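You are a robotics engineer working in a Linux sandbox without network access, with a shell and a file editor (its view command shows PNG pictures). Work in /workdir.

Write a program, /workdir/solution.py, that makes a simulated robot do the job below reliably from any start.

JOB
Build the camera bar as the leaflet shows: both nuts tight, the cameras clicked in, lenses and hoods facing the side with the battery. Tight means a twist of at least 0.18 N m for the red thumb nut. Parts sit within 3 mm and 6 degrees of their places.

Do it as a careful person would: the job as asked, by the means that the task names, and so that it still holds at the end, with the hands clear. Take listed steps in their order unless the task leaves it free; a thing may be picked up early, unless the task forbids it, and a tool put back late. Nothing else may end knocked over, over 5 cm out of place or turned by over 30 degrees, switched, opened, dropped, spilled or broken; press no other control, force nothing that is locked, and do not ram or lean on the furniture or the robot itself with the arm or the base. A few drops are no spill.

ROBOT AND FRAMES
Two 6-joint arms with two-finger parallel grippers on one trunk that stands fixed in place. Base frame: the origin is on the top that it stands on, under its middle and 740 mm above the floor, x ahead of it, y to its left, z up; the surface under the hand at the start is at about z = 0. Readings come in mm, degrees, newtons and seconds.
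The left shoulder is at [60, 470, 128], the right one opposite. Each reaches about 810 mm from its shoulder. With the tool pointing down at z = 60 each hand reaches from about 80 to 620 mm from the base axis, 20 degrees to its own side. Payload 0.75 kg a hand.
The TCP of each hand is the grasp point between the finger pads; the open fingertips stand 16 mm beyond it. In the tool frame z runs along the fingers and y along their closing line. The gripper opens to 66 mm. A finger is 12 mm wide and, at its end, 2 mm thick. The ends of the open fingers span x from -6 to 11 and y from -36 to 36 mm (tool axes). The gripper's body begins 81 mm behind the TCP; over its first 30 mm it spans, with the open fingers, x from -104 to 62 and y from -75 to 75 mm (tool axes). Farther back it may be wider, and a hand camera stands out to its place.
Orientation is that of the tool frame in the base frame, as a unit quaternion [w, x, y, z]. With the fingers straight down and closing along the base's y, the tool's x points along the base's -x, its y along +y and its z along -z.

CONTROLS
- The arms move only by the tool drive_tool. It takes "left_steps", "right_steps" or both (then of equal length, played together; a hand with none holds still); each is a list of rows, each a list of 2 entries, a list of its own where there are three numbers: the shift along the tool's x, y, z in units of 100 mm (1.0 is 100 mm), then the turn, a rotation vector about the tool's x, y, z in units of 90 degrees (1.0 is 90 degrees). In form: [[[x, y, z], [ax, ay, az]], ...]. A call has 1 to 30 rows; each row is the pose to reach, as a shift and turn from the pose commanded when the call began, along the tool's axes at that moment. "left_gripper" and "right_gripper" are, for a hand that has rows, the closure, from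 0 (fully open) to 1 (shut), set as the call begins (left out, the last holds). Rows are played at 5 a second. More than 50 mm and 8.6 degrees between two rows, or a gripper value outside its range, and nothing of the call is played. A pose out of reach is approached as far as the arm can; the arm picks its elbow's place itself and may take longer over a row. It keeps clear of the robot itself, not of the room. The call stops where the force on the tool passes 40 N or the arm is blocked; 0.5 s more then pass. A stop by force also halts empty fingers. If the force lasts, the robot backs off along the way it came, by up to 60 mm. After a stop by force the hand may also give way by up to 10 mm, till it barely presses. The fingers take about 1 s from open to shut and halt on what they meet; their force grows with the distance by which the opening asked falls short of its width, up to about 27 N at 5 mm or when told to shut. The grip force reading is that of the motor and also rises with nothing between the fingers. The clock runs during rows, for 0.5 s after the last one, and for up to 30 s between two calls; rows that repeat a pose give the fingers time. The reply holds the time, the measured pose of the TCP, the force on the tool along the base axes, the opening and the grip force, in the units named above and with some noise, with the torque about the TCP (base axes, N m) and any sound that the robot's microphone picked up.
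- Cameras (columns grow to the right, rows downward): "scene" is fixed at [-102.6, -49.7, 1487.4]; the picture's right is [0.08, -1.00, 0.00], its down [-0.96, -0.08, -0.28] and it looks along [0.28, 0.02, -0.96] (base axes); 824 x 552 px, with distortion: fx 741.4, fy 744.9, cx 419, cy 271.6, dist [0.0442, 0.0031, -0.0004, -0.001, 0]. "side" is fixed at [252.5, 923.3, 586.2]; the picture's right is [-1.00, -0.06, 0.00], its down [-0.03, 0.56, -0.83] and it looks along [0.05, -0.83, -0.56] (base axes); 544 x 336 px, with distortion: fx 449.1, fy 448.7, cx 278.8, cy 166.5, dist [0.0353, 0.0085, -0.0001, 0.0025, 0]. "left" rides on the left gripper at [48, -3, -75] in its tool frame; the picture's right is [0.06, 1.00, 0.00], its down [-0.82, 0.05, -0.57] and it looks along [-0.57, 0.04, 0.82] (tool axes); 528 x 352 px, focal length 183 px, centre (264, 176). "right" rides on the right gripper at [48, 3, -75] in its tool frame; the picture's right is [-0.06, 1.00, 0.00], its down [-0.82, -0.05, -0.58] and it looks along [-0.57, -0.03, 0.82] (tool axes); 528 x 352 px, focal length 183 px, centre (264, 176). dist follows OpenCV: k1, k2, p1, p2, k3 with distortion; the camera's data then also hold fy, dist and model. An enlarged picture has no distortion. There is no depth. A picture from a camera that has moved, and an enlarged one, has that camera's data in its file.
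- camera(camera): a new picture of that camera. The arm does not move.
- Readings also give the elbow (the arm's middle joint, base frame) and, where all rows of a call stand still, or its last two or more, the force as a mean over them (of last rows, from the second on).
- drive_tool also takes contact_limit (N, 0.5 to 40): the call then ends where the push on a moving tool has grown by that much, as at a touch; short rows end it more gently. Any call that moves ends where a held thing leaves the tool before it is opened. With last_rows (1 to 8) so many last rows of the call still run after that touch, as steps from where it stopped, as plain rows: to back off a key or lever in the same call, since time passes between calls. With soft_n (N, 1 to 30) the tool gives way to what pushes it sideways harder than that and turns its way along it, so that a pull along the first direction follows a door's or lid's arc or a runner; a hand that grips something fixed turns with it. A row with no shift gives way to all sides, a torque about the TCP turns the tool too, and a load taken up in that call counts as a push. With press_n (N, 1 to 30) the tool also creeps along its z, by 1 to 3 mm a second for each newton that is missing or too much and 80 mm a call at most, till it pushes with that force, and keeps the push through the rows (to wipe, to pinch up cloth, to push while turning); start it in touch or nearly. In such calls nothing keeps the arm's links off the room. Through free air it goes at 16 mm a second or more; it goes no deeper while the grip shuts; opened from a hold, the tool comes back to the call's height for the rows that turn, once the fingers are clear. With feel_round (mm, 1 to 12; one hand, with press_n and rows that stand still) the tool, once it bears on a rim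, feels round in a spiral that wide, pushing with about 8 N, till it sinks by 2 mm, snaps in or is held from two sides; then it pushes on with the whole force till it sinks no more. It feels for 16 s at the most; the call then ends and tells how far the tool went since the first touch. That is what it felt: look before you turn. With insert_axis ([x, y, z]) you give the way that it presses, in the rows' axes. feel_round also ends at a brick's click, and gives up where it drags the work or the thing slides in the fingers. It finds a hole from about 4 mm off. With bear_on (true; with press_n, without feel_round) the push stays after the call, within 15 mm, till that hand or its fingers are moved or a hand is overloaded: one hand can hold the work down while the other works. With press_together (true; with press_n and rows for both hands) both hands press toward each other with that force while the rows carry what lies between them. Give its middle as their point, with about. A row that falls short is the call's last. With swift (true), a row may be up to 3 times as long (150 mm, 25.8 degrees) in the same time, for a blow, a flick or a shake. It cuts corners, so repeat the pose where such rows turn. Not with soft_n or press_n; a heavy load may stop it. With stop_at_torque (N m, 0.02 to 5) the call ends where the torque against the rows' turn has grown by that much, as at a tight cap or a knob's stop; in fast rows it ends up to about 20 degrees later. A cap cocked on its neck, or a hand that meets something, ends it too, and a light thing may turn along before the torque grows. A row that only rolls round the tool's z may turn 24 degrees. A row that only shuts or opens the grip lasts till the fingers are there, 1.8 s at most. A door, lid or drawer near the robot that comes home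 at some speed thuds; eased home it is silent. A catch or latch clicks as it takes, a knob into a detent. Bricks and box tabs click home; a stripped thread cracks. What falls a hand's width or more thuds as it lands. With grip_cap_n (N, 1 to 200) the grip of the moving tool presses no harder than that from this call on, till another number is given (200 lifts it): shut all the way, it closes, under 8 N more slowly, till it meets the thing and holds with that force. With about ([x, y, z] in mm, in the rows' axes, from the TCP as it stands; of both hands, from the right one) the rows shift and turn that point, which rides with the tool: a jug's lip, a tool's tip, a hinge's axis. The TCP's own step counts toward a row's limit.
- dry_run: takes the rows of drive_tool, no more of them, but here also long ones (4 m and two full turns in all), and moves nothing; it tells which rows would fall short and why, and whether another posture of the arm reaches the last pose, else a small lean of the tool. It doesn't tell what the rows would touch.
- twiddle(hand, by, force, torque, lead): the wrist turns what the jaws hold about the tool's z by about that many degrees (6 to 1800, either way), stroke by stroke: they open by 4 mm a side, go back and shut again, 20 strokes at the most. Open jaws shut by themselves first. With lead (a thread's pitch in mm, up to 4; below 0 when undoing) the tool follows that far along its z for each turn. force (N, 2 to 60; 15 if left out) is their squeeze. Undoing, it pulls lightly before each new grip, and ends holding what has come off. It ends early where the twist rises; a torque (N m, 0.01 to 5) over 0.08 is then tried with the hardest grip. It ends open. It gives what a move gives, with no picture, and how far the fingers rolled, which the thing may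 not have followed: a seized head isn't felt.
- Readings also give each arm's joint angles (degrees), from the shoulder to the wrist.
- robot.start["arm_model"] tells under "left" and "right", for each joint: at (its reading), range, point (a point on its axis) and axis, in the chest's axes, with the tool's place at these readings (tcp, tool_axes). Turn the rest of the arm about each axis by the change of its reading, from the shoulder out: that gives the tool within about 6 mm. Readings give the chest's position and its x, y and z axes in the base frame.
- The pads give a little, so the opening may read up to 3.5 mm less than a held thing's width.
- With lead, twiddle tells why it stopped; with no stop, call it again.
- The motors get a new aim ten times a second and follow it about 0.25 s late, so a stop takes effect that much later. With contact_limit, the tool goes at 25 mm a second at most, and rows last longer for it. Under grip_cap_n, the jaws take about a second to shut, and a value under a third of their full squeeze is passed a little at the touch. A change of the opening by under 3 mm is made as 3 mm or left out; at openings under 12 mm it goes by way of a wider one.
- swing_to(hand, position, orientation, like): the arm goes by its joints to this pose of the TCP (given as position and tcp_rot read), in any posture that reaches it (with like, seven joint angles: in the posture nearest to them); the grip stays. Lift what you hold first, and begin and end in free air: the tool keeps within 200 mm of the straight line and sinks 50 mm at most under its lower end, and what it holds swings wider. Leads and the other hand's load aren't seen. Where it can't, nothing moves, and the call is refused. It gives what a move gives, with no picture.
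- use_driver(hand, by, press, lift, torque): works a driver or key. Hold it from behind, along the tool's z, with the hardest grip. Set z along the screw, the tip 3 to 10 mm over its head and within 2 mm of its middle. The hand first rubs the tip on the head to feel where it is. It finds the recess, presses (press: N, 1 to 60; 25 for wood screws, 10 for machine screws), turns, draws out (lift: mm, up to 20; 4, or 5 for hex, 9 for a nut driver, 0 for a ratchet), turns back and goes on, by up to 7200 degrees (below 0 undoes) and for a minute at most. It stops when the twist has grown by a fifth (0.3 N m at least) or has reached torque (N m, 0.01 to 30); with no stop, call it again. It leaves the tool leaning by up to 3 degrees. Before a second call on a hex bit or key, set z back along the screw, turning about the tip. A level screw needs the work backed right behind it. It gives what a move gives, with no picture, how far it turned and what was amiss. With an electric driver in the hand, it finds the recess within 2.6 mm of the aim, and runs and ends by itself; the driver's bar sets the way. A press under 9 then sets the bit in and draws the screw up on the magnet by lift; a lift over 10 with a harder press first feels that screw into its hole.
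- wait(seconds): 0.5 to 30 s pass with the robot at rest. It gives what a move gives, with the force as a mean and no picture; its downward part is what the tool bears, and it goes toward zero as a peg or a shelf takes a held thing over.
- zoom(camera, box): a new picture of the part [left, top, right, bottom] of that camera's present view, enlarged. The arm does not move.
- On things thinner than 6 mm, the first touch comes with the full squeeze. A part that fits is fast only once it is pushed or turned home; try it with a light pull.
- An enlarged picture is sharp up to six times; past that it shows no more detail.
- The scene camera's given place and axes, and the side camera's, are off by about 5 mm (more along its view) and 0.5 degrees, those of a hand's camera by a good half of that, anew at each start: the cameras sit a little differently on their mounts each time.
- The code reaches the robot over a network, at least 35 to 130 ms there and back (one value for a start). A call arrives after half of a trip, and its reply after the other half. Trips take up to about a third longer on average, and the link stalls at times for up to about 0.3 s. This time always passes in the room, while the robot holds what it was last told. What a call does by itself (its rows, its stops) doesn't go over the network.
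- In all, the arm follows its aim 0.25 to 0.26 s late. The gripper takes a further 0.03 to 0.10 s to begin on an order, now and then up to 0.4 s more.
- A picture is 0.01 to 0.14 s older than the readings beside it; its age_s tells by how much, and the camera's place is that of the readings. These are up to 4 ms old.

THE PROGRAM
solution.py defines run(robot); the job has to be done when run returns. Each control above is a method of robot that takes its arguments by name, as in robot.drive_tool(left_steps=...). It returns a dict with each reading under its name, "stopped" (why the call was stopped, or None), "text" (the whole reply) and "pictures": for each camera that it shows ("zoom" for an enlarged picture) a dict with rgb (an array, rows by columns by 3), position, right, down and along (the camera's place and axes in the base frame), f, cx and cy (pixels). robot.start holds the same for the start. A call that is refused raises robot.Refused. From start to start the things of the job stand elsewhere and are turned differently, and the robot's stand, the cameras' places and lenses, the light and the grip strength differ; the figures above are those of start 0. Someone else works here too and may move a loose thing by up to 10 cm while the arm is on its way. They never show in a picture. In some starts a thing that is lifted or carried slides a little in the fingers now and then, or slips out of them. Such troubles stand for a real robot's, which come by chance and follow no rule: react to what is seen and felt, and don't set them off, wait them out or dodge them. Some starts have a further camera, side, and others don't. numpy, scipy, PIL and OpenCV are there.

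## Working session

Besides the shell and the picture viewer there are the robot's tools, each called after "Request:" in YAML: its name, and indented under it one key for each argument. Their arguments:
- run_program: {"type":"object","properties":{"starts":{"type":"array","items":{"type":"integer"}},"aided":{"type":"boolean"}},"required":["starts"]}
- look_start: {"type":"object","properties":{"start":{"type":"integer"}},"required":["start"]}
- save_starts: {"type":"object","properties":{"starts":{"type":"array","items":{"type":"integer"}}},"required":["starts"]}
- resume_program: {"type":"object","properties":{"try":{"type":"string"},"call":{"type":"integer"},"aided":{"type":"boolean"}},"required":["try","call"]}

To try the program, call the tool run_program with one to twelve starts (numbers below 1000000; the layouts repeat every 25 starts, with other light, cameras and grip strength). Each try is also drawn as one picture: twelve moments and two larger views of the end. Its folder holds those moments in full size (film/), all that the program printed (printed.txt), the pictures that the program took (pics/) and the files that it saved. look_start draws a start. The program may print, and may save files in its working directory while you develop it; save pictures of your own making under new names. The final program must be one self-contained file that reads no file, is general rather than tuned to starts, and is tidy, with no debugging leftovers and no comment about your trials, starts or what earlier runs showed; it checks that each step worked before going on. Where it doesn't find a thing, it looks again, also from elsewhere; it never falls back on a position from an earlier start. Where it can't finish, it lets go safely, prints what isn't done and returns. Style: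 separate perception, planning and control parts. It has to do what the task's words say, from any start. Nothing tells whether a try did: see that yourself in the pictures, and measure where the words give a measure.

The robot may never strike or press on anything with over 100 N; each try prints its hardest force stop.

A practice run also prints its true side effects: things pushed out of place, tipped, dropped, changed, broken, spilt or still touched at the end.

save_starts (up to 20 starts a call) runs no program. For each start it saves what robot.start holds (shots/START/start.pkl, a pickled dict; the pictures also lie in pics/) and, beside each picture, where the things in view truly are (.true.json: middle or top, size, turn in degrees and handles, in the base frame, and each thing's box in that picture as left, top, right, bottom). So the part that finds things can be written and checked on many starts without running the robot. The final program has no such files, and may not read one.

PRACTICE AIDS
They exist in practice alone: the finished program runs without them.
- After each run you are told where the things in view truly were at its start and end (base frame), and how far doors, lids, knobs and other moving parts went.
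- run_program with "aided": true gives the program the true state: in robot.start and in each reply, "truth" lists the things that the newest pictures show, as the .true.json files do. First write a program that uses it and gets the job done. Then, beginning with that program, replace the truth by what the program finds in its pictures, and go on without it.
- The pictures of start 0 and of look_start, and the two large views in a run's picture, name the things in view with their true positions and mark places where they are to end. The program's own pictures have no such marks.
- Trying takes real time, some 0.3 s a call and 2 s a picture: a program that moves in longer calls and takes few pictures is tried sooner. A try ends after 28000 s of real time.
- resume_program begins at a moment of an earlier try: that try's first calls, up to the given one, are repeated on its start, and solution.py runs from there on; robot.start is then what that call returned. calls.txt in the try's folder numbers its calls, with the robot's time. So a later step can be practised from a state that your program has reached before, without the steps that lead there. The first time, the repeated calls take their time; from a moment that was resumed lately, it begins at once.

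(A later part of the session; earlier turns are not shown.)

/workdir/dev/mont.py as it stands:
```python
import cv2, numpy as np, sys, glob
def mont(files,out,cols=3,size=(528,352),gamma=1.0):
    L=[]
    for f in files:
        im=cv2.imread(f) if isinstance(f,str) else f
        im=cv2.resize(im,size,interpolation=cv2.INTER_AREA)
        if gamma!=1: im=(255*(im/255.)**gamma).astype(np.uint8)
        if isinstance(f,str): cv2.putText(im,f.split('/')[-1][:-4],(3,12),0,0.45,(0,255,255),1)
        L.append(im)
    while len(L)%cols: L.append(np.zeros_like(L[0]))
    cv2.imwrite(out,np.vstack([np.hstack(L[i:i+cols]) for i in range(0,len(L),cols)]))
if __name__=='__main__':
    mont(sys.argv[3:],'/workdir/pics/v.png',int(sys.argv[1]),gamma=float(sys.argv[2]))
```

View /workdir/pics/v.png

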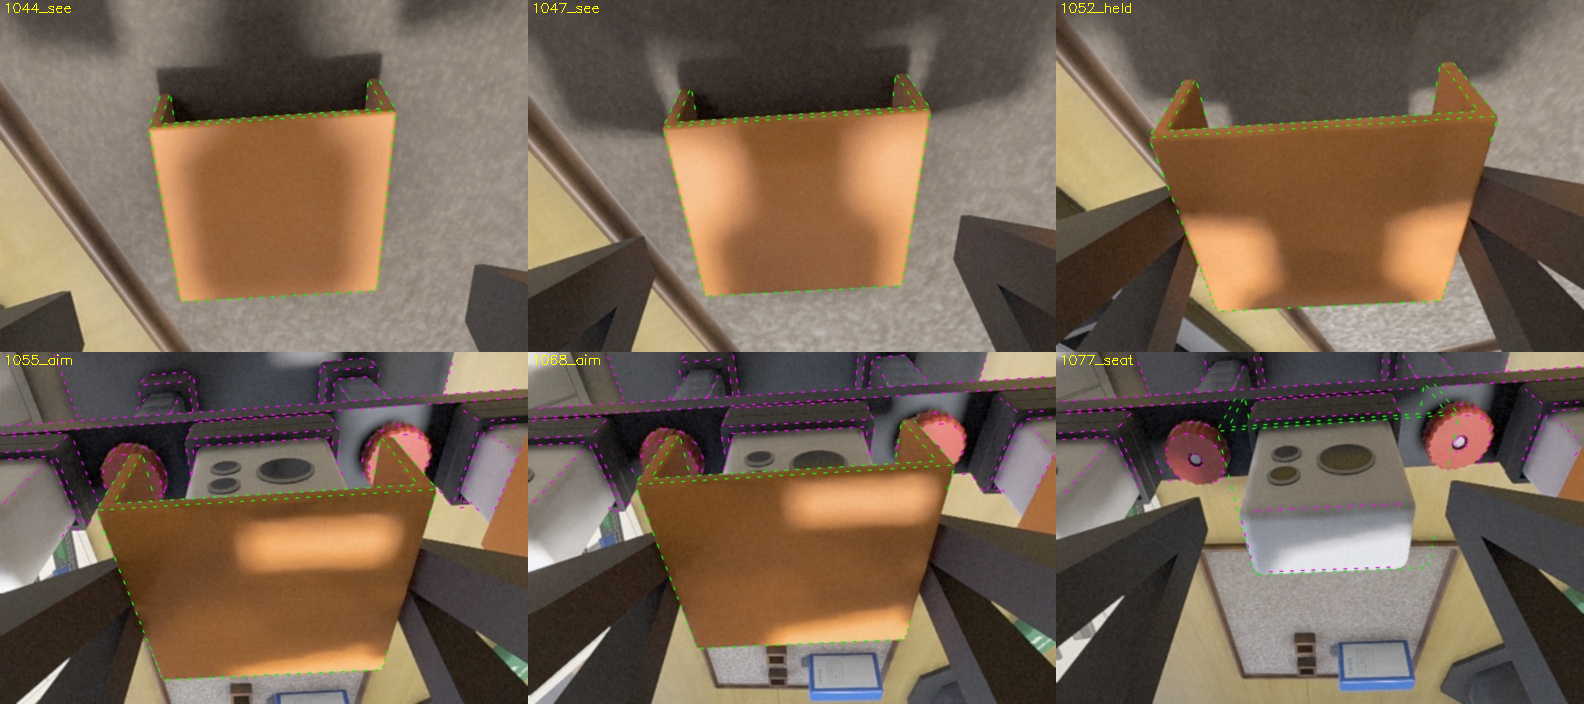

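```bash
cd /workdir; d=runs/034_start25/dbg; ls $d | awk '$1>="1140" && $1<="1700"' | tr '\n' ' '; python3 dev/mont.py 3 1 $d/1151_see.jpg $d/1174_see.jpg $d/1181_lost.jpg $d/1213_see.jpg $d/1370_seat.jpg $d/1652_seat.jpg; r=034_start4; echo; grep MISHAP runs/$r/log.txt | cut -c1-100; n=$(grep -n "MISHAP" runs/$r/log.txt | head -1 | cut -d: -f1); sed -n "$((n-12)),$((n+120))p" runs/$r/log.txt | grep -v -E "neighbour|spots|settle|  red |  foot |review|refine (rail|foot)|wall" | cut -c1-150
```

```text
1144_aim.jpg 1148_seat.jpg 1151_see.jpg 1154_see.jpg 1171_see.jpg 1174_see.jpg 1181_lost.jpg 1198_show.jpg 1201_held.jpg 1207_see.jpg 1213_see.jpg 1231_see.jpg 1234_see.jpg 1240_held.jpg 1242_show.jpg 1244_show.jpg 1248_held.jpg 1254_see.jpg 1260_see.jpg 1263_see.jpg 1282_see.jpg 1285_see.jpg 1288_see.jpg 1291_see.jpg 1294_see.jpg 1313_see.jpg 1317_see.jpg 1320_see.jpg 1327_held.jpg 1331_aim.jpg 1334_aim.jpg 1337_aim.jpg 1340_aim.jpg 1361_aim.jpg 1365_aim.jpg 1370_seat.jpg 1387_see.jpg 1390_see.jpg 1396_held.jpg 1399_aim.jpg 1436_aim.jpg 1471_aim.jpg 1518_aim.jpg 1563_aim.jpg 1603_aim.jpg 1606_aim.jpg 1609_aim.jpg 1612_aim.jpg 1643_aim.jpg 1647_aim.jpg 1652_seat.jpg 1670_see.jpg 1673_see.jpg 
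 132 MISHAP the left arm was stopped on its way (stopped in row 5 (left hand): the held thing left t
 181 MISHAP the upright is not where it was 
 244 MISHAP the upright is not where it was 
 300 MISHAP the upright is not where it was 
 363 MISHAP the upright is not where it was 
 422 MISHAP the upright is not where it was 
 489 MISHAP the fingers did not shut on the upright 
 559 MISHAP the upright is not where it was 
 616 MISHAP no upright can be taken as things lie 
 631 MISHAP no upright can be taken as things lie 
 125   inspect upright 0.76 70.81 [0.24 0.75 0.21 0.29 0.05 0.35]
 128   grip 19.20 20.00 [0.14 -0.07 0.26 -0.01 -0.15 0.34]
 131   held 0.54 70.10 [-3.86 0.56 -1.87 -0.32 -1.07 -0.26]
 131   travel left [-61 50 29 -1 86 6] 2
 132     ! drive_tool stopped in row 5 (left hand): the held thing left the tool; the commanded pose is now the measured one []
 132 MISHAP the left arm was stopped on its way (stopped in row 5 (left hand): the held thing left the tool; the commanded pose is now the measured on
 135   travel left [-8 -5 35 0 30 0] 2
 148   found upright 0.85 [453.92 214.79 67] [-0 0 1]
 148 == checkpoint upright sim 260 s, real 329 s, cpu 55 s
 148   plan upright [351.33 390.99 67.07] left cost 1.5 last tilt 14/14 end [356 -68 14] w 20
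 148   plan upright [453.92 214.79 67] left cost 1.5 last tilt 14/14 end [356 -68 14] w 20
 148   travel left [-3 -8 123 -17 64 91] 3
 151   inspect upright 0.76 69.25 [-0.15 -0.59 0.45 0.14 0.01 -0.48]
 151   plan upright [351.19 390.24 67.45] left cost 1.5 last tilt 14/14 end [356 -68 14] w 20
 154   inspect upright 0.76 69.83 [0.03 0.24 0.32 0.17 -0.02 0.02]
 157   grip 19.40 20.00 [-0.45 -0.46 -0.11 -0.1 0 0.03]
 160   held 0.77 71.74 [0.32 0.93 -0.5 -0.91 0.7 0.32]
 160   travel left [-60 47 39 -3 78 7] 3
 161 == checkpoint over upright sim 285 s, real 350 s, cpu 57 s
 163   held 0.82 72.75 [0.73 -0.46 0.75 0.46 0.06 -0.16]
 163   build 0.83 237.46 [0.51 0.42 -0.3 0.05 -0.11 0.01]
 163   line up 1.91 0.99
 171   landed [0 0] [-0.31 0.11 -5.24] [7.8 -14.7 0.8]
 174   held 0.74 49.37 [1.03 -0.37 -0.48 0.34 0.89 -0.18]
 174   build 0.81 255.75 [-0.23 -0.15 -0.43 -0.1 -0.06 0.04]
 174   down [-0.27 -0.41 0.08 0.3 0.35 -0.05] [3.6 -5.8 13.6]
 178   build 0.81 265.19 [-0.05 -0.13 0.21 0.02 0.02 -0.05]
 178   seat 0.80 64.28 [0.23 0.11 -0.83 0.03 -0.82 0.89]
 178 == checkpoint upright sim 306 s, real 372 s, cpu 59 s
 178   plan upright [453.92 214.79 67] left cost 0.6 last tilt 14/15 end [253 -111 14] w 20
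 178   travel left [-30 9 91 -6 66 25] 3
 181   inspect upright 0.23 79.15 [-0.09 -0.32 -0.22 -0.06 -0.13 -6.62]
 181   askew 0.29 66.39 [1.92 -1.83 -2.31 -0.23 -0.94 -4.58]
 181 MISHAP the upright is not where it was 
 182   travel left [-8 -5 35 0 30 0] 2
 195   travel left [-14 11 63 -4 104 20] 2
 197   travel left [-27 13 64 -11 93 22] 2
 199   travel left [-28 6 75 5 108 87] 2
 201   travel left [-31 7 75 -13 95 79] 2
 203   travel left [-5 10 68 10 102 33] 2
 205   travel left [3 2 74 4 107 147] 2
 207   travel left [-8 -5 35 0 30 0] 2
 208   travel right [32 23 43 2 105 -43] 2
 210   travel right [8 -5 35 0 30 0] 2
 211   travel left [-35 -14 93 -6 108 141] 2
 214   travel left [-8 -5 35 0 30 0] 2
 216   travel right [40 9 63 7 109 -37] 2
 218   travel right [8 -5 35 0 30 0] 2
 219   travel left [-66 9 66 -2 111 76] 2
 221   travel left [-35 -24 113 12 108 144] 2
 223   travel left [-8 -5 35 0 30 0] 2
 225   travel right [56 7 72 10 106 -89] 2
 227   travel right [28 2 77 -9 95 -14] 2
 229   travel right [30 -1 83 -4 107 -52] 2
 231   travel right [35 -18 101 4 108 -108] 2
 233   travel right [3 -11 97 -7 82 -27] 2
 235   travel right [-0 -16 102 -5 101 -37] 2
 237   travel right [-8 -26 107 -4 110 -153] 2
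 239   found upright 0.83 [404.86 309.56 72.36] [-0 -0 1]
 239 == checkpoint upright sim 446 s, real 492 s, cpu 83 s
 239   plan upright [404.86 309.56 72.36] left cost 0.6 last tilt 9/14 end [253 -111 14] w 20
 239   travel right [8 -5 35 0 30 0] 2
 241   travel left [-29 -3 103 6 72 -81] 2
 244   inspect upright 0.27 80.55 [-1.67 -6.42 -0.21 0.15 0.09 1.37]
 244   askew 0.44 65.82 [-4.57 -4.52 4.58 15.62 -8.44 -4.24]
 244 MISHAP the upright is not where it was 
 245   travel left [-8 -5 35 0 30 0] 2
 258   travel left [-22 -5 79 2 105 103] 2
```

View /workdir/pics/v.png

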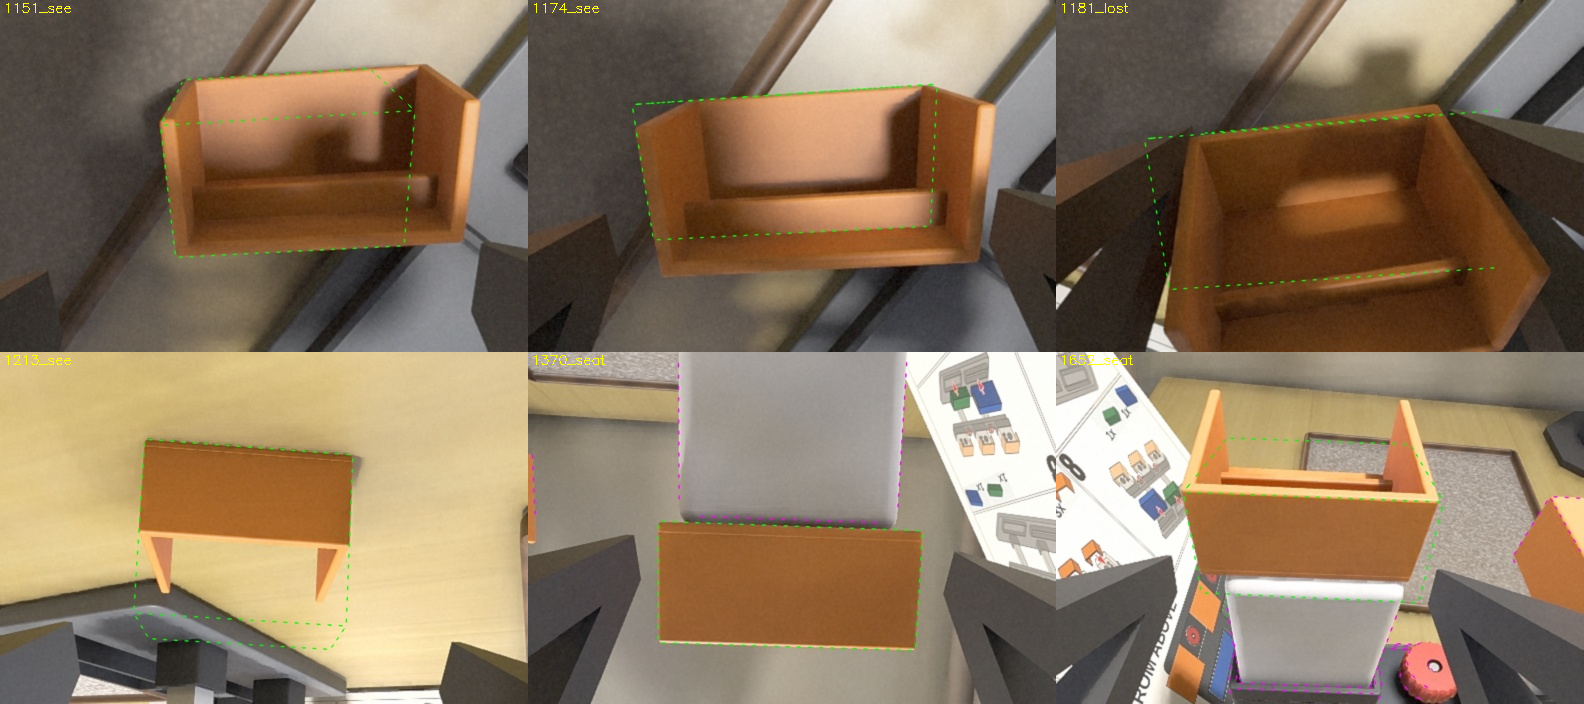

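```bash
cd /workdir; d=runs/034_start4/dbg; python3 dev/mont.py 3 1 $d/0131_held.jpg $d/0181_see.jpg $d/0244_see.jpg $d/0300_see.jpg $d/0363_see.jpg $(ls $d/048*_see.jpg | tail -1); cat src/e_survey.py;  sed -n '1,/^def shows/p' src/c_vision.py
```

```text
# ======================================================================================
# PERCEPTION: finding things anywhere on the table
# ======================================================================================

def joined(tiles):
    """One picture from enlarged pictures of a camera that has not moved."""
    focal = tiles[0]["f"]
    corners = np.array([(np.array([(0, 0), tile["rgb"].shape[1::-1]]) - (tile["cx"], tile["cy"])) * focal / tile["f"]
                        for tile in tiles])
    low = corners[:, 0].min(axis=0)
    size = tuple(np.ceil(corners[:, 1].max(axis=0) - low).astype(int))
    total = np.zeros(size[::-1] + (4,), np.float32)
    for tile, corner in zip(tiles, corners[:, 0]):
        scale = focal / tile["f"]
        ramp = np.minimum.outer(*(np.minimum(np.arange(n), np.arange(n)[::-1]) for n in tile["rgb"].shape[:2]))
        layers = (np.dstack([tile["rgb"], np.ones(ramp.shape)]) * ramp[..., None]).astype(np.float32)
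        total += cv2.warpAffine(layers, np.column_stack([np.eye(2) * scale, corner - low + (scale - 1) / 2]), size)
    return dict(tiles[0], rgb=total[..., :3] / np.maximum(total[..., 3:], 1e-6), cx=-low[0], cy=-low[1])


def table_grid(step, z=0.0):
    """Points all over the table's top, or over it."""
    x, y = np.meshgrid(np.arange(-30, 730, step), np.arange(-660, 660, step), indexing="ij")
    return np.dstack([x, y, np.full(x.shape, z)])


class Plan:
    """What a view shows on one level, as if seen from straight above."""

    def __init__(self, view, step, z):
        self.points = table_grid(step, z)
        self.pixels, depth = view.project(self.points)
        self.known = view.inside(self.pixels) & (depth > 0)
        self.image = view.sample(self.pixels, cv2.GaussianBlur(view.image, (0, 0), 0.3 * step))


class Survey:
    """Finds things in one view by their outlines and colours; the wooden top tells what is grey in its light.

    With effort 0 it expects them to lie as usual, with 1 in any way and also on the foot, with 2 askew as well.
    """

    WOOD, DAYLIGHT = np.array([0.15, -0.44, 0.0]), np.array([-0.6, 0.8])
    ABOVE = View({"rgb": np.zeros((400, 400, 3)), "f": 1e4, "cx": 200, "cy": 200,
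                  "right": X, "down": -Y, "along": -Z, "position": (0, 0, 1e4)})

    def __init__(self, view, level_at, doubted=(), effort=0):
        self.view, self.level_at, self.doubted, self.effort = copy.copy(view), level_at, doubted, effort
        self.free = np.ones(view.size[::-1], np.float32)
        for shape, pose in view.blockers:
            self.free[view.silhouette(shape, pose, 2)] = 0
        plan = Plan(view, 10.0, 0.0)
        top = tints(plan.image[plan.known])
        top = top[top[:, 2] > 3.0]
        if len(top) < 50:
            raise Mishap("the table is not in view")
        self.grey = np.median(top[top[:, 1] < np.percentile(top[:, 1], 35)], axis=0) - self.WOOD

    def take(self, kind, pose):
        """Leaves what this thing covers out of further searches."""
        if kind is not TRAY:
            self.view.blockers = self.view.blockers + [(kind.shape, pose)]
        if kind is not TRAY and not (kind is FOOT and self.effort):
            self.free[self.view.silhouette(kind.shape, pose, 2)] = 0

    def likeness(self, image, kind):
        """How well each pixel has a kind's hue, and its lightness."""
        red, blue, spread, _ = COLOURS[kind.colour]
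        tint = tints(image) - self.grey
        off = tint[..., :2] - (red, blue)
        if red == 0:
            off -= np.clip(off @ self.DAYLIGHT, 0, 0.2)[..., None] * self.DAYLIGHT
        hue = np.exp(-0.5 * (off ** 2).sum(axis=-1) / spread ** 2)
        return hue.astype(np.float32), tint[..., 2].astype(np.float32)

    def candidates(self, kind, rest, count):
        """The poses at which the top of a kind that lies in some way suits the view best."""
        lying = kind.rests[rest]
        size = np.abs(lying[:3, :3]) @ kind.size
        outline = Contour(self.ABOVE, kind.shape, lying, spacing=np.clip(size[:2].max() / 10, 4, 14))
        points = apply(lying, outline.points)
        step, height = 2.0 if size.max() < 150 else 3.5, np.median(points[:, 2])
        plan = Plan(self.view, step, height + 2)
        layers = np.pad(EdgeMap(plan.image, 1).layers[:, 1:-1, 1:-1], ((0, 0), (70, 70), (70, 70)))
        hue, light = self.likeness(plan.image, kind)
        colour = 0.8 * hue + np.float32({"white": 0.25, "metal": 0.25, "dark": -0.1}.get(kind.colour, 0)) * light
        rows, columns = hue.shape
        offsets = np.indices((2 * int(np.hypot(*size[:2]) / 2 / step) + 9,) * 2).transpose(1, 2, 0)
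        offsets = (offsets - offsets.mean()) * step
        best, best_yaw = np.full(hue.shape, -1.0), np.zeros(hue.shape)
        period = 360 if kind is FOOT else 90 if abs(size[0] - size[1]) < 1 else 180
        for yaw in np.arange(0, period, np.clip(600 / size[:2].max(), 3, 15)):
            spin = turn(2, yaw)[:2, :2]
            normals = (outline.normal * (1, -1)) @ spin.T
            directions = np.round(np.arctan2(normals[:, 0], normals[:, 1]) * 8 / np.pi).astype(int) % 8
            total = np.zeros(hue.shape, np.float32)
            for (row, column), layer, weight in zip((points[:, :2] @ spin.T / step).round().astype(int) + 70,
                                                    directions, outline.weight / outline.weight.sum()):
                total += np.float32(weight) * layers[layer, row:row + rows, column:column + columns]
            outside = (np.abs(offsets @ spin) - size[:2] / 2).max(axis=-1)
            within, ring = outside < -1, (outside > 1) & (outside < 4 * step)
            kernel = (within / within.sum() - ring / ring.sum()).astype(np.float32)
            total += cv2.filter2D(colour, -1, kernel)
            best_yaw[total > best] = yaw
            best = np.maximum(best, total)
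        best = np.where(plan.known, (best + 0.3 * cv2.blur(hue, (9, 9))) * self.view.sample(plan.pixels, self.free), 0)
        found = []
        while len(found) < count and best.max() > 0.35:
            row, column = np.unravel_index(best.argmax(), best.shape)
            level = self.level_at(plan.points[row, column]) if kind in PARTS else 0.0
            x, y, _ = self.view.on_level(plan.pixels[row, column], level + height)
            found.append(kind.resting(rest, x, y, level, best_yaw[row, column]))
            cv2.circle(best, (int(column), int(row)), int(0.6 * size[:2].min() / step) + 5, 0.0, -1)
        return found

    def examine(self, kind, pose):
        """A mark for a kind near a pose (None if that place is hidden), and the pose that earns it."""
        scale = np.linalg.norm(kind.size)
        view = self.view.around(apply(pose, kind.middle), 0.6 * scale + 30, 0.45 + scale / 400)
        if self.effort < 2:
            fit = Fit([view], kind.shape, pose, np.diag([6, 6, 0.2, 0.05, 0.05, 6]) ** 2, reaches=(7, 4, 2.5))
        else:
            fit = Fit.anywhere(view, kind.shape, shift(z=5) @ pose, np.diag([7, 7, 4, 12, 12, 10]) ** 2, count=4)
        free = self.view.sample(self.view.project(view.on_level(np.indices(view.size).T, 0.0))[0], self.free) > 0.9
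        body = kind.shape if kind is not UPRIGHT else Shape().block((-10, -10, 99), (10, 10, 100))
        whole = view.silhouette(body, fit.pose, -1)
        ring = view.silhouette(body, fit.pose, 9) & ~view.silhouette(body, fit.pose, 2) & free
        if (whole & free).sum() <= 0.4 * whole.sum() or not ring.any():
            return None, pose
        hue, light = self.likeness(view.image, kind)
        stands_out = np.median(light[whole & free]) - np.median(light[ring]) - COLOURS[kind.colour][3]
        hue, hue_around = hue[whole & free].mean(), hue[ring].mean()
        mark = fit.score * min(hue / 0.45, 1) * np.clip(1 + 1.5 * stands_out, 0, 1) + 0.3 * (hue - hue_around)
        return mark + (0.2 if kind in (NUT, TRAY) else 0.12 if kind is UPRIGHT else 0.0), fit.pose

    def marked(self, kind, count, rests):
        """Marks and poses for a kind that lies in one of these ways, the best first."""
        marked = []
        for rest in rests:
            for pose in self.candidates(kind, rest, count + 5):
                middle = apply(pose, kind.middle)
                turned = shift(*middle) @ turn(2, 180) @ shift(*-middle) @ pose
                marked += [self.examine(kind, guess) for guess in ([pose, turned] if kind in (FOOT, HOOD) else [pose])]
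        marked = [(mark - 0.1 * self.letdowns(kind, pose), pose) for mark, pose in marked if mark is not None]
        return sorted(marked, key=lambda entry: -entry[0])

    def letdowns(self, kind, pose):
        """How often a thing of this kind was expected to lie in this way at this place, and did not."""
        return sum(thing.kind is kind and np.linalg.norm(thing.middle - apply(pose, kind.middle)) < 10
                   and thing.pose[2, :3] @ pose[2, :3] > 0.9 for thing in self.doubted)

    def find(self, wanted):
        """(kind, pose) pairs for up to so many things of each wanted kind; the clearest are taken first."""
        found, marked = [], {}
        for least, kind in itertools.product((0.92, 0.76 if self.effort < 2 else 0.7), wanted):
            missing = wanted[kind] - sum(other is kind for other, _ in found)
            if missing > 0 and kind not in marked:
                marked[kind] = self.marked(kind, missing, list(kind.rests)[:None if self.effort else kind.usual])
            for mark, pose in marked.get(kind, ()):
                if mark > least and missing > 0 and all(
                        kind.boxes.at(pose).clearance(other.boxes.at(at)) > -3 for other, at in found):
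                    found.append((kind, pose))
                    log("  found", kind.name, round(mark, 2), apply(pose, kind.middle), pose[2, :3].round())  # DEV
                    self.take(kind, pose)
                    missing -= 1
        return found

    def right_edge(self):
        """How far to the right the wooden top reaches at least, up to the wall; zero if the view does not tell."""
        plan = Plan(self.view, 4.0, 0.0)
        seen = plan.known & (self.view.sample(plan.pixels, self.free) > 0.9)
        wood = seen & (np.linalg.norm((tints(plan.image) - self.grey - self.WOOD)[..., :2], axis=-1) < 0.17)
        first = wood.argmax(axis=1)
        edges = -plan.points[0, first, 1]
        edges = edges[wood.any(axis=1) & seen[np.arange(len(first)), np.maximum(first - 3, 0)] & (edges > 550)]
        return np.percentile(edges, 25) if len(edges) > 25 else 0.0

    def leaflet(self):
        """The pose of the leaflet, which leans back and faces the robot; if unsure, as near as it could stand."""
        view = self.view.around(np.array([560.0, 0, 100]), 520, 2.8)
        fit = Fit.anywhere(view, LEAFLET.shape, shift(500), np.diag([50, 70, 4, 0.3, 0.5, 2]) ** 2, count=8)
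        log("  leaflet", fit.score, fit.pose[:3, 3])  # DEV
        if fit.score < 0.55:
            return shift(460)
        self.take(LEAFLET, fit.pose)
        return fit.pose

# ======================================================================================
# PERCEPTION: pictures and the edges in them
# ======================================================================================

class View:
    """One picture without distortion, with the camera's pose as it is read and as it is believed."""

    def __init__(self, picture):
        rgb = np.ascontiguousarray(picture["rgb"])
        self.focal = np.array([picture["f"], picture.get("fy", picture["f"])], float)
        self.centre = np.array([picture["cx"], picture["cy"]], float) - 0.5
        if np.any(picture.get("dist", 0)):
            matrix = np.array([[self.focal[0], 0, self.centre[0]], [0, self.focal[1], self.centre[1]], [0, 0, 1]])
            rgb = cv2.undistort(rgb, matrix, np.array(picture["dist"], float))
        self.image = cv2.GaussianBlur(rgb.astype(np.float32), (0, 0), 0.6)
        self.size = np.array(rgb.shape[1::-1])
        axes = np.column_stack([picture["right"], picture["down"], picture["along"]])
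        self.read = frame(Rotation.from_matrix(axes).as_matrix(), picture["position"])
        self.pose, self.blockers, self.camera, self.joints, self.tool = self.read, [], None, None, None

    def around(self, point, radius, pixel):
        """The part of the picture within a radius of a point, scaled so that a pixel is that many mm there."""
        middle, depth = self.project(point)
        scale = min(depth / self.focal[0] / pixel, 1.5)
        part, half = copy.copy(self), int(radius * self.focal[0] * scale / depth)
        low = np.maximum(middle * scale - half, 0).round()
        part.size = np.maximum(np.minimum(middle * scale + half, self.size * scale) - low, 8).astype(int)
        part.focal, part.centre = self.focal * scale, self.centre * scale - low
        matrix = np.column_stack([np.eye(2) * scale, -low])
        part.image = cv2.warpAffine(self.image, matrix, tuple(part.size), borderMode=cv2.BORDER_REPLICATE)
        return part

    def silhouette(self, shape, pose, grow=0):
        """The mask of the pixels that a shape covers, grown or shrunk by some pixels."""
        mask = np.zeros(self.size[::-1], np.uint8)
        for corners in shape.corners:
            pixels, depth = self.project(apply(pose, corners))
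            if depth.min() > 5:
                cv2.fillConvexPoly(mask, cv2.convexHull(np.clip(pixels, -2e4, 2e4).round().astype(np.int32)), 1)
        disc = cv2.getStructuringElement(cv2.MORPH_ELLIPSE, (2 * abs(grow) + 1,) * 2)
        return (cv2.dilate if grow > 0 else cv2.erode)(mask, disc) > 0

    def project(self, points):
        local = apply(inverse(self.pose), points)
        depth = np.maximum(local[..., 2:], 1e-3)
        return local[..., :2] / depth * self.focal + self.centre, local[..., 2]

    def inside(self, pixels, margin=0):
        return np.all((pixels >= margin) & (pixels <= self.size - 1 - margin), axis=-1)

    def rays(self, pixels):
        flat = (np.asarray(pixels, float) - self.centre) / self.focal
        return np.concatenate([flat, np.ones_like(flat[..., :1])], axis=-1) @ self.pose[:3, :3].T

    def on_level(self, pixels, z):
        """Where the pixels' rays meet the level z."""
        rays, eye = self.rays(pixels), self.pose[:3, 3]
        return eye + rays * ((z - eye[2]) / rays[..., 2:])

    def hidden(self, points, others):
        """Which points are behind one of the (shape, pose) pairs or behind the view's own blockers."""
        hidden = np.zeros(len(points), bool)
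        for shape, pose in itertools.chain(others, self.blockers):
            back = inverse(pose)
            hidden |= shape.hides(apply(back, self.pose[:3, 3]), apply(back, points))
        return hidden

    def sample(self, pixels, image=None):
        pixels = np.asarray(pixels, np.float32)
        flat = pixels.reshape(-1, 2)
        padded = np.resize(flat, ((len(flat) // 1024 + 1) * 1024, 2)).reshape(-1, 1024, 2)
        image = self.image if image is None else image
        values = cv2.remap(image, padded, None, cv2.INTER_LINEAR, borderMode=cv2.BORDER_REPLICATE)
        return values.reshape((-1,) + image.shape[2:])[:len(flat)].reshape(pixels.shape[:-1] + image.shape[2:])


class Contour:
    """Short pieces of the edges that a view shows of a shape at a pose."""

    def __init__(self, view, shape, pose, others=(), spacing=11.0):
        table = shape.edges
        ends = [view.project(apply(pose, table[:, k:k + 3])) for k in (0, 3)]
        near = np.maximum(np.minimum(ends[0][1], ends[1][1]), 25.0)
        length = np.linalg.norm(table[:, 3:6] - table[:, :3], axis=1)
        span = np.minimum(np.linalg.norm(ends[1][0] - ends[0][0], axis=1), 2 * length * view.focal[0] / near)
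        counts = np.clip(np.round(span / spacing), 1, 80).astype(int)
        index = np.repeat(np.arange(len(table)), counts)
        share = (np.concatenate([np.arange(n) for n in counts]) + 0.5) / counts[index]
        self.index, self.share = index, share
        eye = apply(inverse(pose), view.pose[:3, 3])
        points, outward, weight = self.locate(table, eye)
        step = (table[index, 3:6] - table[index, :3]) / counts[index, None] * 0.4
        pixels, depth = view.project(apply(pose, points))
        keep = (weight > 0) & (depth > 20) & view.inside(pixels, 3)
        for offset in (-1, 1):
            probe = (points + 0.35 * outward + offset * step)[keep]
            keep[keep] = ~(shape.hides(eye, probe) | view.hidden(apply(pose, probe), others))
        half = (view.project(apply(pose, points + step))[0] - view.project(apply(pose, points - step))[0]) / 2
        size = np.linalg.norm(half, axis=1)
        keep &= size > 0.3
        self.index, self.share, self.points = index[keep], share[keep], points[keep]
        self.pixels, self.half = pixels[keep], half[keep]
        self.normal = unit(self.half[:, ::-1] * (1, -1))
        self.weight = weight[keep] * np.minimum(size[keep] / (0.4 * spacing), 1.0)
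        self.offsets = self.strengths = None

    def locate(self, table, eye):
        """The pieces' middles as the eye sees them, the way out of the shape there, and their weights."""
        row = table[self.index]
        along = unit(row[:, 3:6] - row[:, :3])
        axis = row[:, :3] + self.share[:, None] * (row[:, 3:6] - row[:, :3])
        n1, n2, radius = row[:, 6:9], row[:, 9:12], row[:, 12]
        sight = eye - axis
        rod = ~n1.any(axis=1)
        seen1, seen2 = (n1 * sight).sum(1) > radius, (n2 * sight).sum(1) > radius
        across = sight - along * (sight * along).sum(1, keepdims=True)
        side = unit(np.cross(along, across))
        side *= np.where(rod, np.where(np.arange(len(row)) % 2, 1, -1), np.sign((side * (n1 + n2)).sum(1)))[:, None]
        lean = np.clip(radius / np.maximum(np.linalg.norm(across, axis=1), 1e-6), 0, 0.9)[:, None]
        tangent = side * np.sqrt(1 - lean ** 2) + unit(across) * lean
        crease = (seen1 & seen2) | ((radius == 0) & ~rod)
        outward = np.where(crease[:, None], unit(n1 + n2), tangent)
        weight = row[:, 13] * (rod | seen1 | seen2) / np.where(crease, 1 + radius ** 2, 1)
        return axis + radius[:, None] * outward, outward, weight

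    def search(self, view, reach, keep=3):
        """Finds the few strongest steps of colour across each piece, within reach pixels."""
        steps = np.arange(-reach - 1.5, reach + 1.6, 0.75)
        lines = self.pixels[:, None] + np.linspace(-1, 1, 5)[:, None] * self.half[:, None]
        profile = view.sample(lines[:, :, None] + steps[:, None] * self.normal[:, None, None]).mean(axis=1)
        change = profile[:, 2:] - profile[:, :-2]
        grey = change.mean(axis=2, keepdims=True)
        slope = np.sqrt(grey[..., 0] ** 2 + 1.5 * ((change - grey) ** 2).sum(axis=2))
        before, here, after = slope[:, :-2], slope[:, 1:-1], slope[:, 2:]
        where = steps[2:-2] + 0.75 * 0.5 * (before - after) / np.minimum(before - 2 * here + after, -1e-6)
        contrast = here / (np.sqrt(profile[:, 2:-2].mean(axis=2) + 10.0) * 0.9)
        strength = np.where((here > before) & (here >= after), contrast ** 2 / (1 + contrast ** 2), 0.0)
        best = np.argsort(-strength, axis=1)[:, :keep]
        self.strengths = np.take_along_axis(strength, best, 1)
        self.offsets = np.where(self.strengths > 0, np.take_along_axis(where, best, 1), 1e3)
        return self

    def match(self, view, pose, blur):
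        """How far each piece lies from its step in pixels, and how sure that match is (0 to 1)."""
        moved = ((view.project(apply(pose, self.points))[0] - self.pixels) * self.normal).sum(1)
        apart = self.offsets - moved[:, None]
        odds = self.strengths * np.exp(-0.5 * (apart / blur) ** 2)
        total = odds.sum(1)
        return (odds * apart).sum(1) / (total + 1e-12), total / (total + 0.12)

    def rows(self, view, pose, pivot):
        """How the pieces move across their edges, in pixels, with a twist of the shape about the pivot."""
        world = apply(pose, self.points)
        local = apply(inverse(view.pose), world)
        scaled = self.normal * view.focal / local[:, 2:]
        gradient = np.column_stack([scaled, -(scaled * local[:, :2]).sum(1) / local[:, 2]]) @ view.pose[:3, :3].T
        return np.hstack([gradient, np.radians(np.cross(world - pivot, gradient))])


class EdgeMap:
    """How strong an edge of each of eight directions is near each pixel of an image."""

    def __init__(self, image, slack):
        image = cv2.GaussianBlur(image, (0, 0), 0.3 + 0.15 * slack)
        grey = image.mean(axis=2, keepdims=True)
        channels = np.concatenate([grey, 1.2 * (image - grey)], axis=2)
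        scale = (1.0 + 0.15 * slack) / (np.sqrt(grey + 10.0) * 0.9 * 8 / 1.5)
        gx, gy = (cv2.Sobel(channels, cv2.CV_32F, *order) * scale for order in ((1, 0), (0, 1)))
        xx, xy, yy = (cv2.GaussianBlur((a * b).sum(axis=2), (0, 0), 0.8) for a, b in ((gx, gx), (gx, gy), (gy, gy)))
        disc = cv2.getStructuringElement(cv2.MORPH_ELLIPSE, (2 * int(slack) + 1,) * 2)
        layers = []
        for angle in np.arange(8) * np.pi / 8:
            c, s = np.cos(angle), np.sin(angle)
            across, along = c * c * xx + 2 * c * s * xy + s * s * yy, s * s * xx - 2 * c * s * xy + c * c * yy
            energy = np.maximum(across - 4 * along, 0)
            layer = cv2.GaussianBlur(cv2.dilate(energy / (0.6 + energy), disc), (0, 0), 0.3 + 0.4 * slack)
            layers.append(layer - 0.5 * cv2.blur(layer, (8 * int(slack) + 9,) * 2))
        self.layers = np.pad(np.stack(layers).astype(np.float32), ((0, 0), (1, 1), (1, 1)))

    def score(self, pixels, normals, weights):
        """The mean response of pieces at pixels (placings, pieces, 2) with these normals and weights."""
        layer = np.round(np.arctan2(normals[..., 1], normals[..., 0]) * 8 / np.pi).astype(int) % 8
        u = np.clip(np.round(pixels[..., 0]).astype(int) + 1, 0, self.layers.shape[2] - 1)
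        v = np.clip(np.round(pixels[..., 1]).astype(int) + 1, 0, self.layers.shape[1] - 1)
        return self.layers[layer, v, u] @ weights / weights.sum()


def likely_poses(view, shape, pose, covariance, others=(), count=6, slack=3):
    """Tries many poses drawn from the covariance of a twist and returns the few that suit the edges best."""
    contour = Contour(view, shape, pose, others)
    if len(contour.points) < 5:
        return [pose]
    random = np.random.default_rng(0)
    chosen = random.permutation(len(contour.points))[:140]
    values, vectors = np.linalg.eigh(covariance)
    draws = random.standard_normal((12000, 6)) * 1.3
    twists = draws @ (vectors * np.sqrt(np.maximum(values, 0))).T
    spins = Rotation.from_rotvec(twists[:, 3:], degrees=True).as_matrix()
    world = (contour.points[chosen] @ pose[:3, :3].T) @ spins.transpose(0, 2, 1) + (pose[:3, 3] + twists[:, :3])[:, None]
    pixels = view.project(world)[0]
    scores = EdgeMap(view.image, slack).score(pixels, contour.normal[chosen], contour.weight[chosen])
    found = []
    for k in np.argsort(-scores)[:400]:
        if all(np.abs(pixels[k] - pixels[j]).mean() > 0.7 * slack for j in found):
            found.append(k)
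            if len(found) == count:
                break
    return [nudged(pose, twists[k]) for k in found]


class Fit:
    """The pose near a guess at which a shape's edges lie best on those in some views.

    score is the share of the edges that is found, seen their length in pieces, and information the
    inverse covariance of the pose's twist from the pictures alone.
    """

    def __init__(self, views, shape, guess, doubt, others=(), reaches=(6, 4, 3, 2), start=None):
        self.pose, prior = guess if start is None else start, np.linalg.inv(doubt)
        for reach in reaches:
            contours = [(view, Contour(view, shape, self.pose, others).search(view, reach)) for view in views]
            for blur in reach * np.array([0.6, 0.45, 0.35, 0.3]):
                self.information, pull = np.eye(6) * 1e-6, -prior @ twist_between(guess, self.pose)
                for view, contour in contours:
                    apart, sure = contour.match(view, self.pose, blur)
                    rows = contour.rows(view, self.pose, self.pose[:3, 3])
                    weighted = rows.T * (sure * contour.weight / blur ** 2)
                    self.information, pull = self.information + weighted @ rows, pull + weighted @ apart
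                self.pose = nudged(self.pose, np.linalg.solve(self.information + prior, pull))
        self.seen = sum(contour.weight.sum() for _, contour in contours)
        self.score = sum(c.match(view, self.pose, 0.7)[1] @ c.weight for view, c in contours) / (self.seen + 2.0)
        self.doubt = np.linalg.inv(self.information + prior)

    @classmethod
    def anywhere(cls, view, shape, guess, doubt, others=(), count=6):
        """The best fit within the whole of the doubt, which may be many pixels wide."""
        starts = [guess] + likely_poses(view, shape, guess, doubt, others, count)
        return max((cls([view], shape, guess, doubt, others, (5, 3, 2), start) for start in starts),
                   key=lambda fit: fit.score)

    @classmethod
    def closely(cls, views, shape, guess, doubt, others=()):
        """The best fit in a wide view, the first one, refined with closer views."""
        rough = cls.anywhere(views[0], shape, guess, doubt, others)
        return cls(views, shape, guess, doubt, others, start=rough.pose)


def tints(image):
    """Redness, blueness and lightness on a logarithmic scale."""
    red, green, blue = np.moveaxis(np.log(image + 4.0), -1, 0)
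    return np.stack([red - green, blue - green, (red + green + blue) / 3], axis=-1)


def shows(view, kind, fit):
```

View /workdir/pics/v.png

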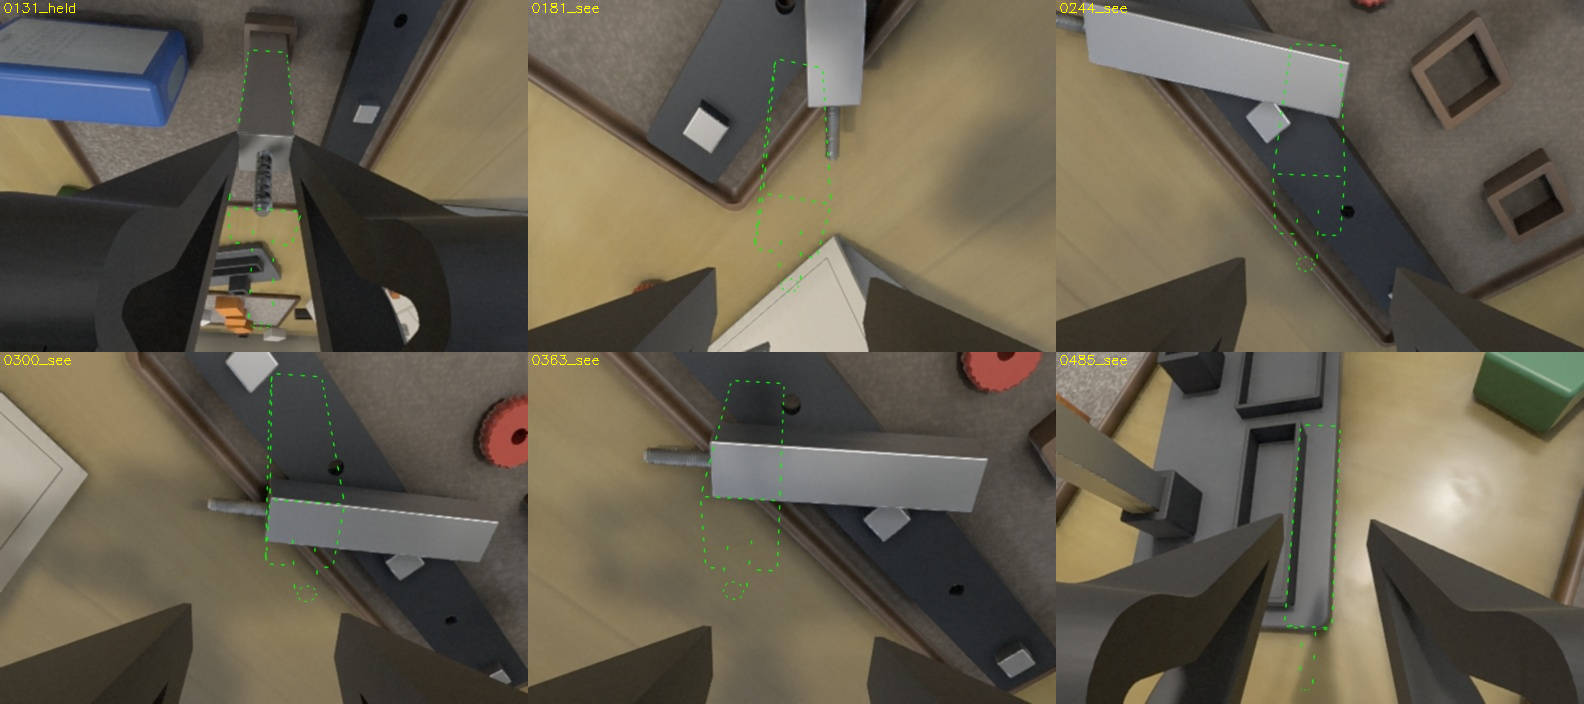

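```bash
cd /workdir; r=034_start11; n=$(grep -n "MISHAP" runs/$r/log.txt | head -1 | cut -d: -f1); sed -n "$((n-22)),$((n+25))p" runs/$r/log.txt | grep -v -E "neighbour|settle|  red |  foot |review|refine (rail|foot)|wall" | cut -c1-150; echo; awk '$1>=519 && $1<=715' runs/034_start9/log.txt | grep -v -E "neighbour|spots|settle|  red |  foot |refine (rail|foot)|wall|travel|review [^c]|review cam" | cut -c1-130
```

```text
 561   down [0.1 0.1 -0.21 0.44 -0.15 -0.22] [-0.8 -1.3 15.1]
 565   build 0.71 139.18 [0.18 -0.35 0.03 0.03 -0.04 0.17]
 565   seat 0.71 180.69 [0.6 0.11 0.13 0.18 -0.66 -0.16]
 565 == checkpoint camera sim 1101 s, real 1293 s, cpu 73 s
 565   plan camera [615.98 -356.05 14.01] right cost 9.9 relay tilt 5/4 end [317 -296 18] w 52
 565   plan camera [170.65 -119.36 31.96] left cost 1.3 last tilt 5/4 end [370 65 137] w 28
 565   plan camera [437.47 -322.43 18.01] right cost 9.9 relay tilt 0/0 end [317 -296 18] w 52
 565   travel right [8 -5 35 0 30 0] 2
 566   travel left [-79 56 25 -2 94 11] 2
 570   inspect camera 0.83 70.54 [1.61 -0.35 1.04 -0.11 0.04 0.31]
 570   plan camera [172.28 -119.65 32.04] left cost 1.4 last tilt 5/4 end [370 65 137] w 28
 573   inspect camera 0.83 71.15 [0.07 0.47 0.59 -0.08 0.09 -0.13]
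 577   grip 27.00 28.00 [-0.87 -0.71 -0.61 -0.22 0.31 -0.17]
 580   held 0.83 76.46 [-0.68 -0.1 0.18 -0.06 -0.21 -0]
 580 MISHAP it is not plain which way round the camera is 
 581   travel left [-8 -5 35 0 30 0] 3
 595 == checkpoint camera sim 1143 s, real 1347 s, cpu 80 s
 595   plan camera [406.54 422.57 805.18] left cost 0.1 last tilt -/5 end [370 65 139] w 28
 595 MISHAP it is not plain which way round the camera is 
 608 == checkpoint camera sim 1147 s, real 1361 s, cpu 82 s
 608   plan camera [406.23 422.83 805.1] left cost 0.1 last tilt -/4 end [370 66 138] w 28
 608 MISHAP it is not plain which way round the camera is 

 519   build 0.78 211.47 [0.23 -0.05 0.31 -0.1 -0.11 0.15]
 519   seat 0.81 215.37 [0.67 0.41 -0.51 -0.49 -0.21 -0.45]
 519 == checkpoint cradle sim 1068 s, real 1321 s, cpu 114 s
 519   plan cradle [283.57 -380.2 14.01] right cost 1.9 last tilt 0/0 end [248 15 127] w 34.8
 519   plan cradle [399.86 -234.29 14] right cost 11.2 relay tilt 30/60 end [301 -235 33] w 34.8
 523   inspect cradle 0.82 252.42 [0.48 1.35 0.98 0.17 -0.45 -0.16]
 523   plan cradle [283.98 -378.87 14.98] right cost 2.1 last tilt 0/0 end [248 15 127] w 34.8
 526   inspect cradle 0.23 201.83 [-8.34 -15.03 -0.27 0.06 -0.03 -3.17]
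 526   askew 0.27 221.37 [-8.47 -5.87 13.23 -3.05 -0.79 -2.31]
 526 MISHAP the cradle is not where it was 
 540   review cradle 0.72
 540   found cradle 0.90 [258.54 -325.54 14.01] [-0 -0 1]
 540 == checkpoint cradle sim 1094 s, real 1357 s, cpu 120 s
 540   plan cradle [399.86 -234.29 14] right cost 11.6 relay tilt 38/52 end [325 -231 33] w 34.8
 540   plan cradle [258.54 -325.54 14.01] right cost 0.0 last tilt 0/0 end [248 16 127] w 34.8
 544   inspect cradle 0.80 240.93 [0.61 1.34 0.65 0.12 -0.4 -0.02]
 544   plan cradle [259.08 -324.22 14.65] right cost 0.1 last tilt 0/0 end [248 16 127] w 34.8
 547   inspect cradle 0.78 237.70 [-0.12 0.04 0.79 0.12 -0.33 -0.03]
 550   grip 34.30 34.80 [0.35 -0.62 -0.6 -0.08 -0.06 0.07]
 553   held 0.76 250.44 [-0.55 -0.56 0.08 0.14 -0 0.05]
 554 == checkpoint over cradle sim 1124 s, real 1392 s, cpu 124 s
 556   held 0.80 226.60 [0.08 0.04 -0.08 0.18 -0.02 0.02]
 556   build 0.81 262.43 [0.12 -0.66 -0.38 -0.13 -0.23 -0.3]
 556   line up 1.93 0.87
 562   landed [0 0] [0.49 -0.78 -3.65] [4.5 13.7 5.4]
 565   held 0.78 183.85 [-0.11 0.02 0.15 -0.12 0.01 -0.11]
 565   build 0.83 284.83 [0.05 -0.06 -0.1 0.22 0.06 0.01]
 565   down [0.81 -0.33 -1.01 0.99 -0.91 -0.17] [5.9 13.9 6.1]
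 569   build 0.82 297.50 [-0.04 0.05 0.36 -0.26 -0.01 0.07]
 569   seat 0.83 201.83 [0.48 -0.43 -1.28 1.09 -0.27 -0.21]
 569 == checkpoint cradle sim 1140 s, real 1421 s, cpu 126 s
 569   plan cradle [399.86 -234.29 14] right cost 11.9 relay tilt 29/59 end [301 -235 33] w 34.8
 572   inspect cradle 0.62 99.73 [-0.1 0.37 0.59 0.37 0.01 -0.88]
 572   askew 0.68 90.33 [0.78 2.1 -0.08 -9.71 5.39 -0.94]
 572   plan cradle [399.76 -233.86 14.59] right cost 12.1 relay tilt 29/60 end [301 -235 33] w 34.8
 575   inspect cradle 0.65 85.40 [0.81 1.86 -0.6 0.22 0.02 0.04]
 578   grip 34.30 34.80 [-0.47 -1.33 0.2 -0.53 0.29 -0.08]
 581   held 0.64 92.59 [-1.3 -0.57 1.34 0.47 6.31 0.22]
 581   plan cradle [400.77 -234.04 45.31] right cost 15.1 relay tilt -/24 end [330 -240 24] w 34.8
 584   held 0.70 91.86 [-0.37 -0.08 1.27 0.33 -0.17 0.57]
 590   inspect cradle 0.69 89.71 [0.45 0.46 -0.77 -0 0.2 0.08]
 590   plan cradle [332 -239.97 13.23] right cost 11.5 relay tilt 45/45 end [301 -235 33] w 34.8
 593   inspect cradle 0.61 94.98 [3.69 -0.43 -2.59 0.03 0.01 0.08]
 593   askew 0.65 94.50 [2.87 -0.4 -3.8 -2.1 -1.61 0.03]
 593   plan cradle [335.69 -240.4 11.41] right cost 12.0 relay tilt 45/45 end [301 -235 33] w 34.8
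 596   inspect cradle 0.66 97.46 [0.13 0.08 -1.89 0.05 -0.29 -0.21]
 600   grip 34.30 34.80 [-0.38 0.13 -0.58 -0.23 -0.26 0.01]
 603   held 0.69 74.20 [-1.93 -0.34 6.67 -1.15 0.75 0.33]
 603   plan cradle [332.45 -240.42 41.22] right cost 9.7 relay tilt -/46 end [301 -235 33] w 34.8
 606   held 0.68 95.42 [-0.7 -0.21 1.33 1.31 0.75 -0.12]
 612   inspect cradle 0.61 104.90 [-6.61 4.47 0.92 0.07 0.27 -0.77]
 612   askew 0.53 101.73 [-7.3 4.57 4.77 0.5 0.85 4.17]
 612   plan cradle [303.38 -235.54 34.27] right cost 4.6 last tilt 60/30 end [138 -0 129] w 34.8
 616   inspect cradle 0.48 245.72 [0.8 -0.7 0.85 0.09 0.16 0.13]
 616   askew 0.48 245.87 [0.89 -0.72 0.93 0.2 0.33 0.06]
 616 MISHAP the cradle is not where it was 
 633   found cradle 0.87 [336.42 64.74 23.99] [-0 0 1]
 633 == checkpoint cradle sim 1250 s, real 1554 s, cpu 154 s
 633   plan cradle [336.42 64.74 23.99] left cost 9.3 relay tilt 29/29 end [350 260 4] w 58.8
 637   inspect cradle 0.28 258.88 [1.23 -0.29 0.36 -0.07 -0.23 -1.93]
 637   askew 0.29 258.49 [1.79 2.76 -0.29 8.19 -4.95 -0.6]
 637 MISHAP the cradle is not where it was 
 656   found cradle 0.89 [303.34 -235.88 33.41] [1 -0 0]
 656 == checkpoint cradle sim 1301 s, real 1608 s, cpu 166 s
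 656   plan cradle [303.34 -235.88 33.41] right cost 5.6 last tilt 44/45 end [138 -1 129] w 34.8
 659   inspect cradle 0.47 180.97 [0.7 0.01 0.73 -0.28 -0.3 -0.38]
 659   askew 0.47 183.38 [1.01 -0.19 0.71 -0.58 -0.83 -0.25]
 659 MISHAP the cradle is not where it was 
 675   found cradle 0.78 [342.23 31.87 24] [-0 0 1]
 675 == checkpoint cradle sim 1328 s, real 1641 s, cpu 173 s
 675   plan cradle [342.23 31.87 24] None
 675   plan camera [332.49 -80.66 15.14] right cost 6.5 relay tilt 44/44 end [330 -240 4] w 52
 678   inspect camera 0.84 87.40 [0.11 -0.96 1.27 0.36 0 0.01]
 678   plan camera [332.61 -81.61 15.08] right cost 6.7 relay tilt 45/44 end [330 -240 4] w 52
 681   inspect camera 0.83 86.05 [0.13 0.24 1.05 0.18 -0.08 -0.03]
 685   grip 51.00 52.00 [-1.41 1.64 0.95 0.14 0.31 0.34]
 688   held 0.78 102.81 [-2.06 -0.35 0.45 -0.27 0.03 -0.05]
 691   held 0.85 104.81 [1.15 2.47 -2.64 -3.31 -1.83 -3.5]
 692     ! drive_tool stopped in row 8 (right hand): the force on the tool passed its limit at 42 N (the readings are from after t
 692 MISHAP the right hand was stopped (stopped in row 8 (right hand): the force on the tool passed its limit at 42 N (the reading
 708   review cradle None
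 708 == checkpoint cradle sim 1370 s, real 1690 s, cpu 179 s
 708   plan camera [417.46 -421.37 798.02] right cost 4.8 relay tilt -/46 end [330 -80 0] w 52
 712   held 0.45 90.12 [1.72 -0.44 2.24 1.13 7.7 -0.99]
 712 MISHAP the camera is not where the hand should have it 
```

```bash
cd /workdir; d=runs/034_start9/dbg; python3 dev/mont.py 3 1 $d/0572_see.jpg $d/0581_held.jpg $d/0603_held.jpg $d/0612_see.jpg $d/0616_see.jpg $d/0659_see.jpg
```

```text
(no output)
```

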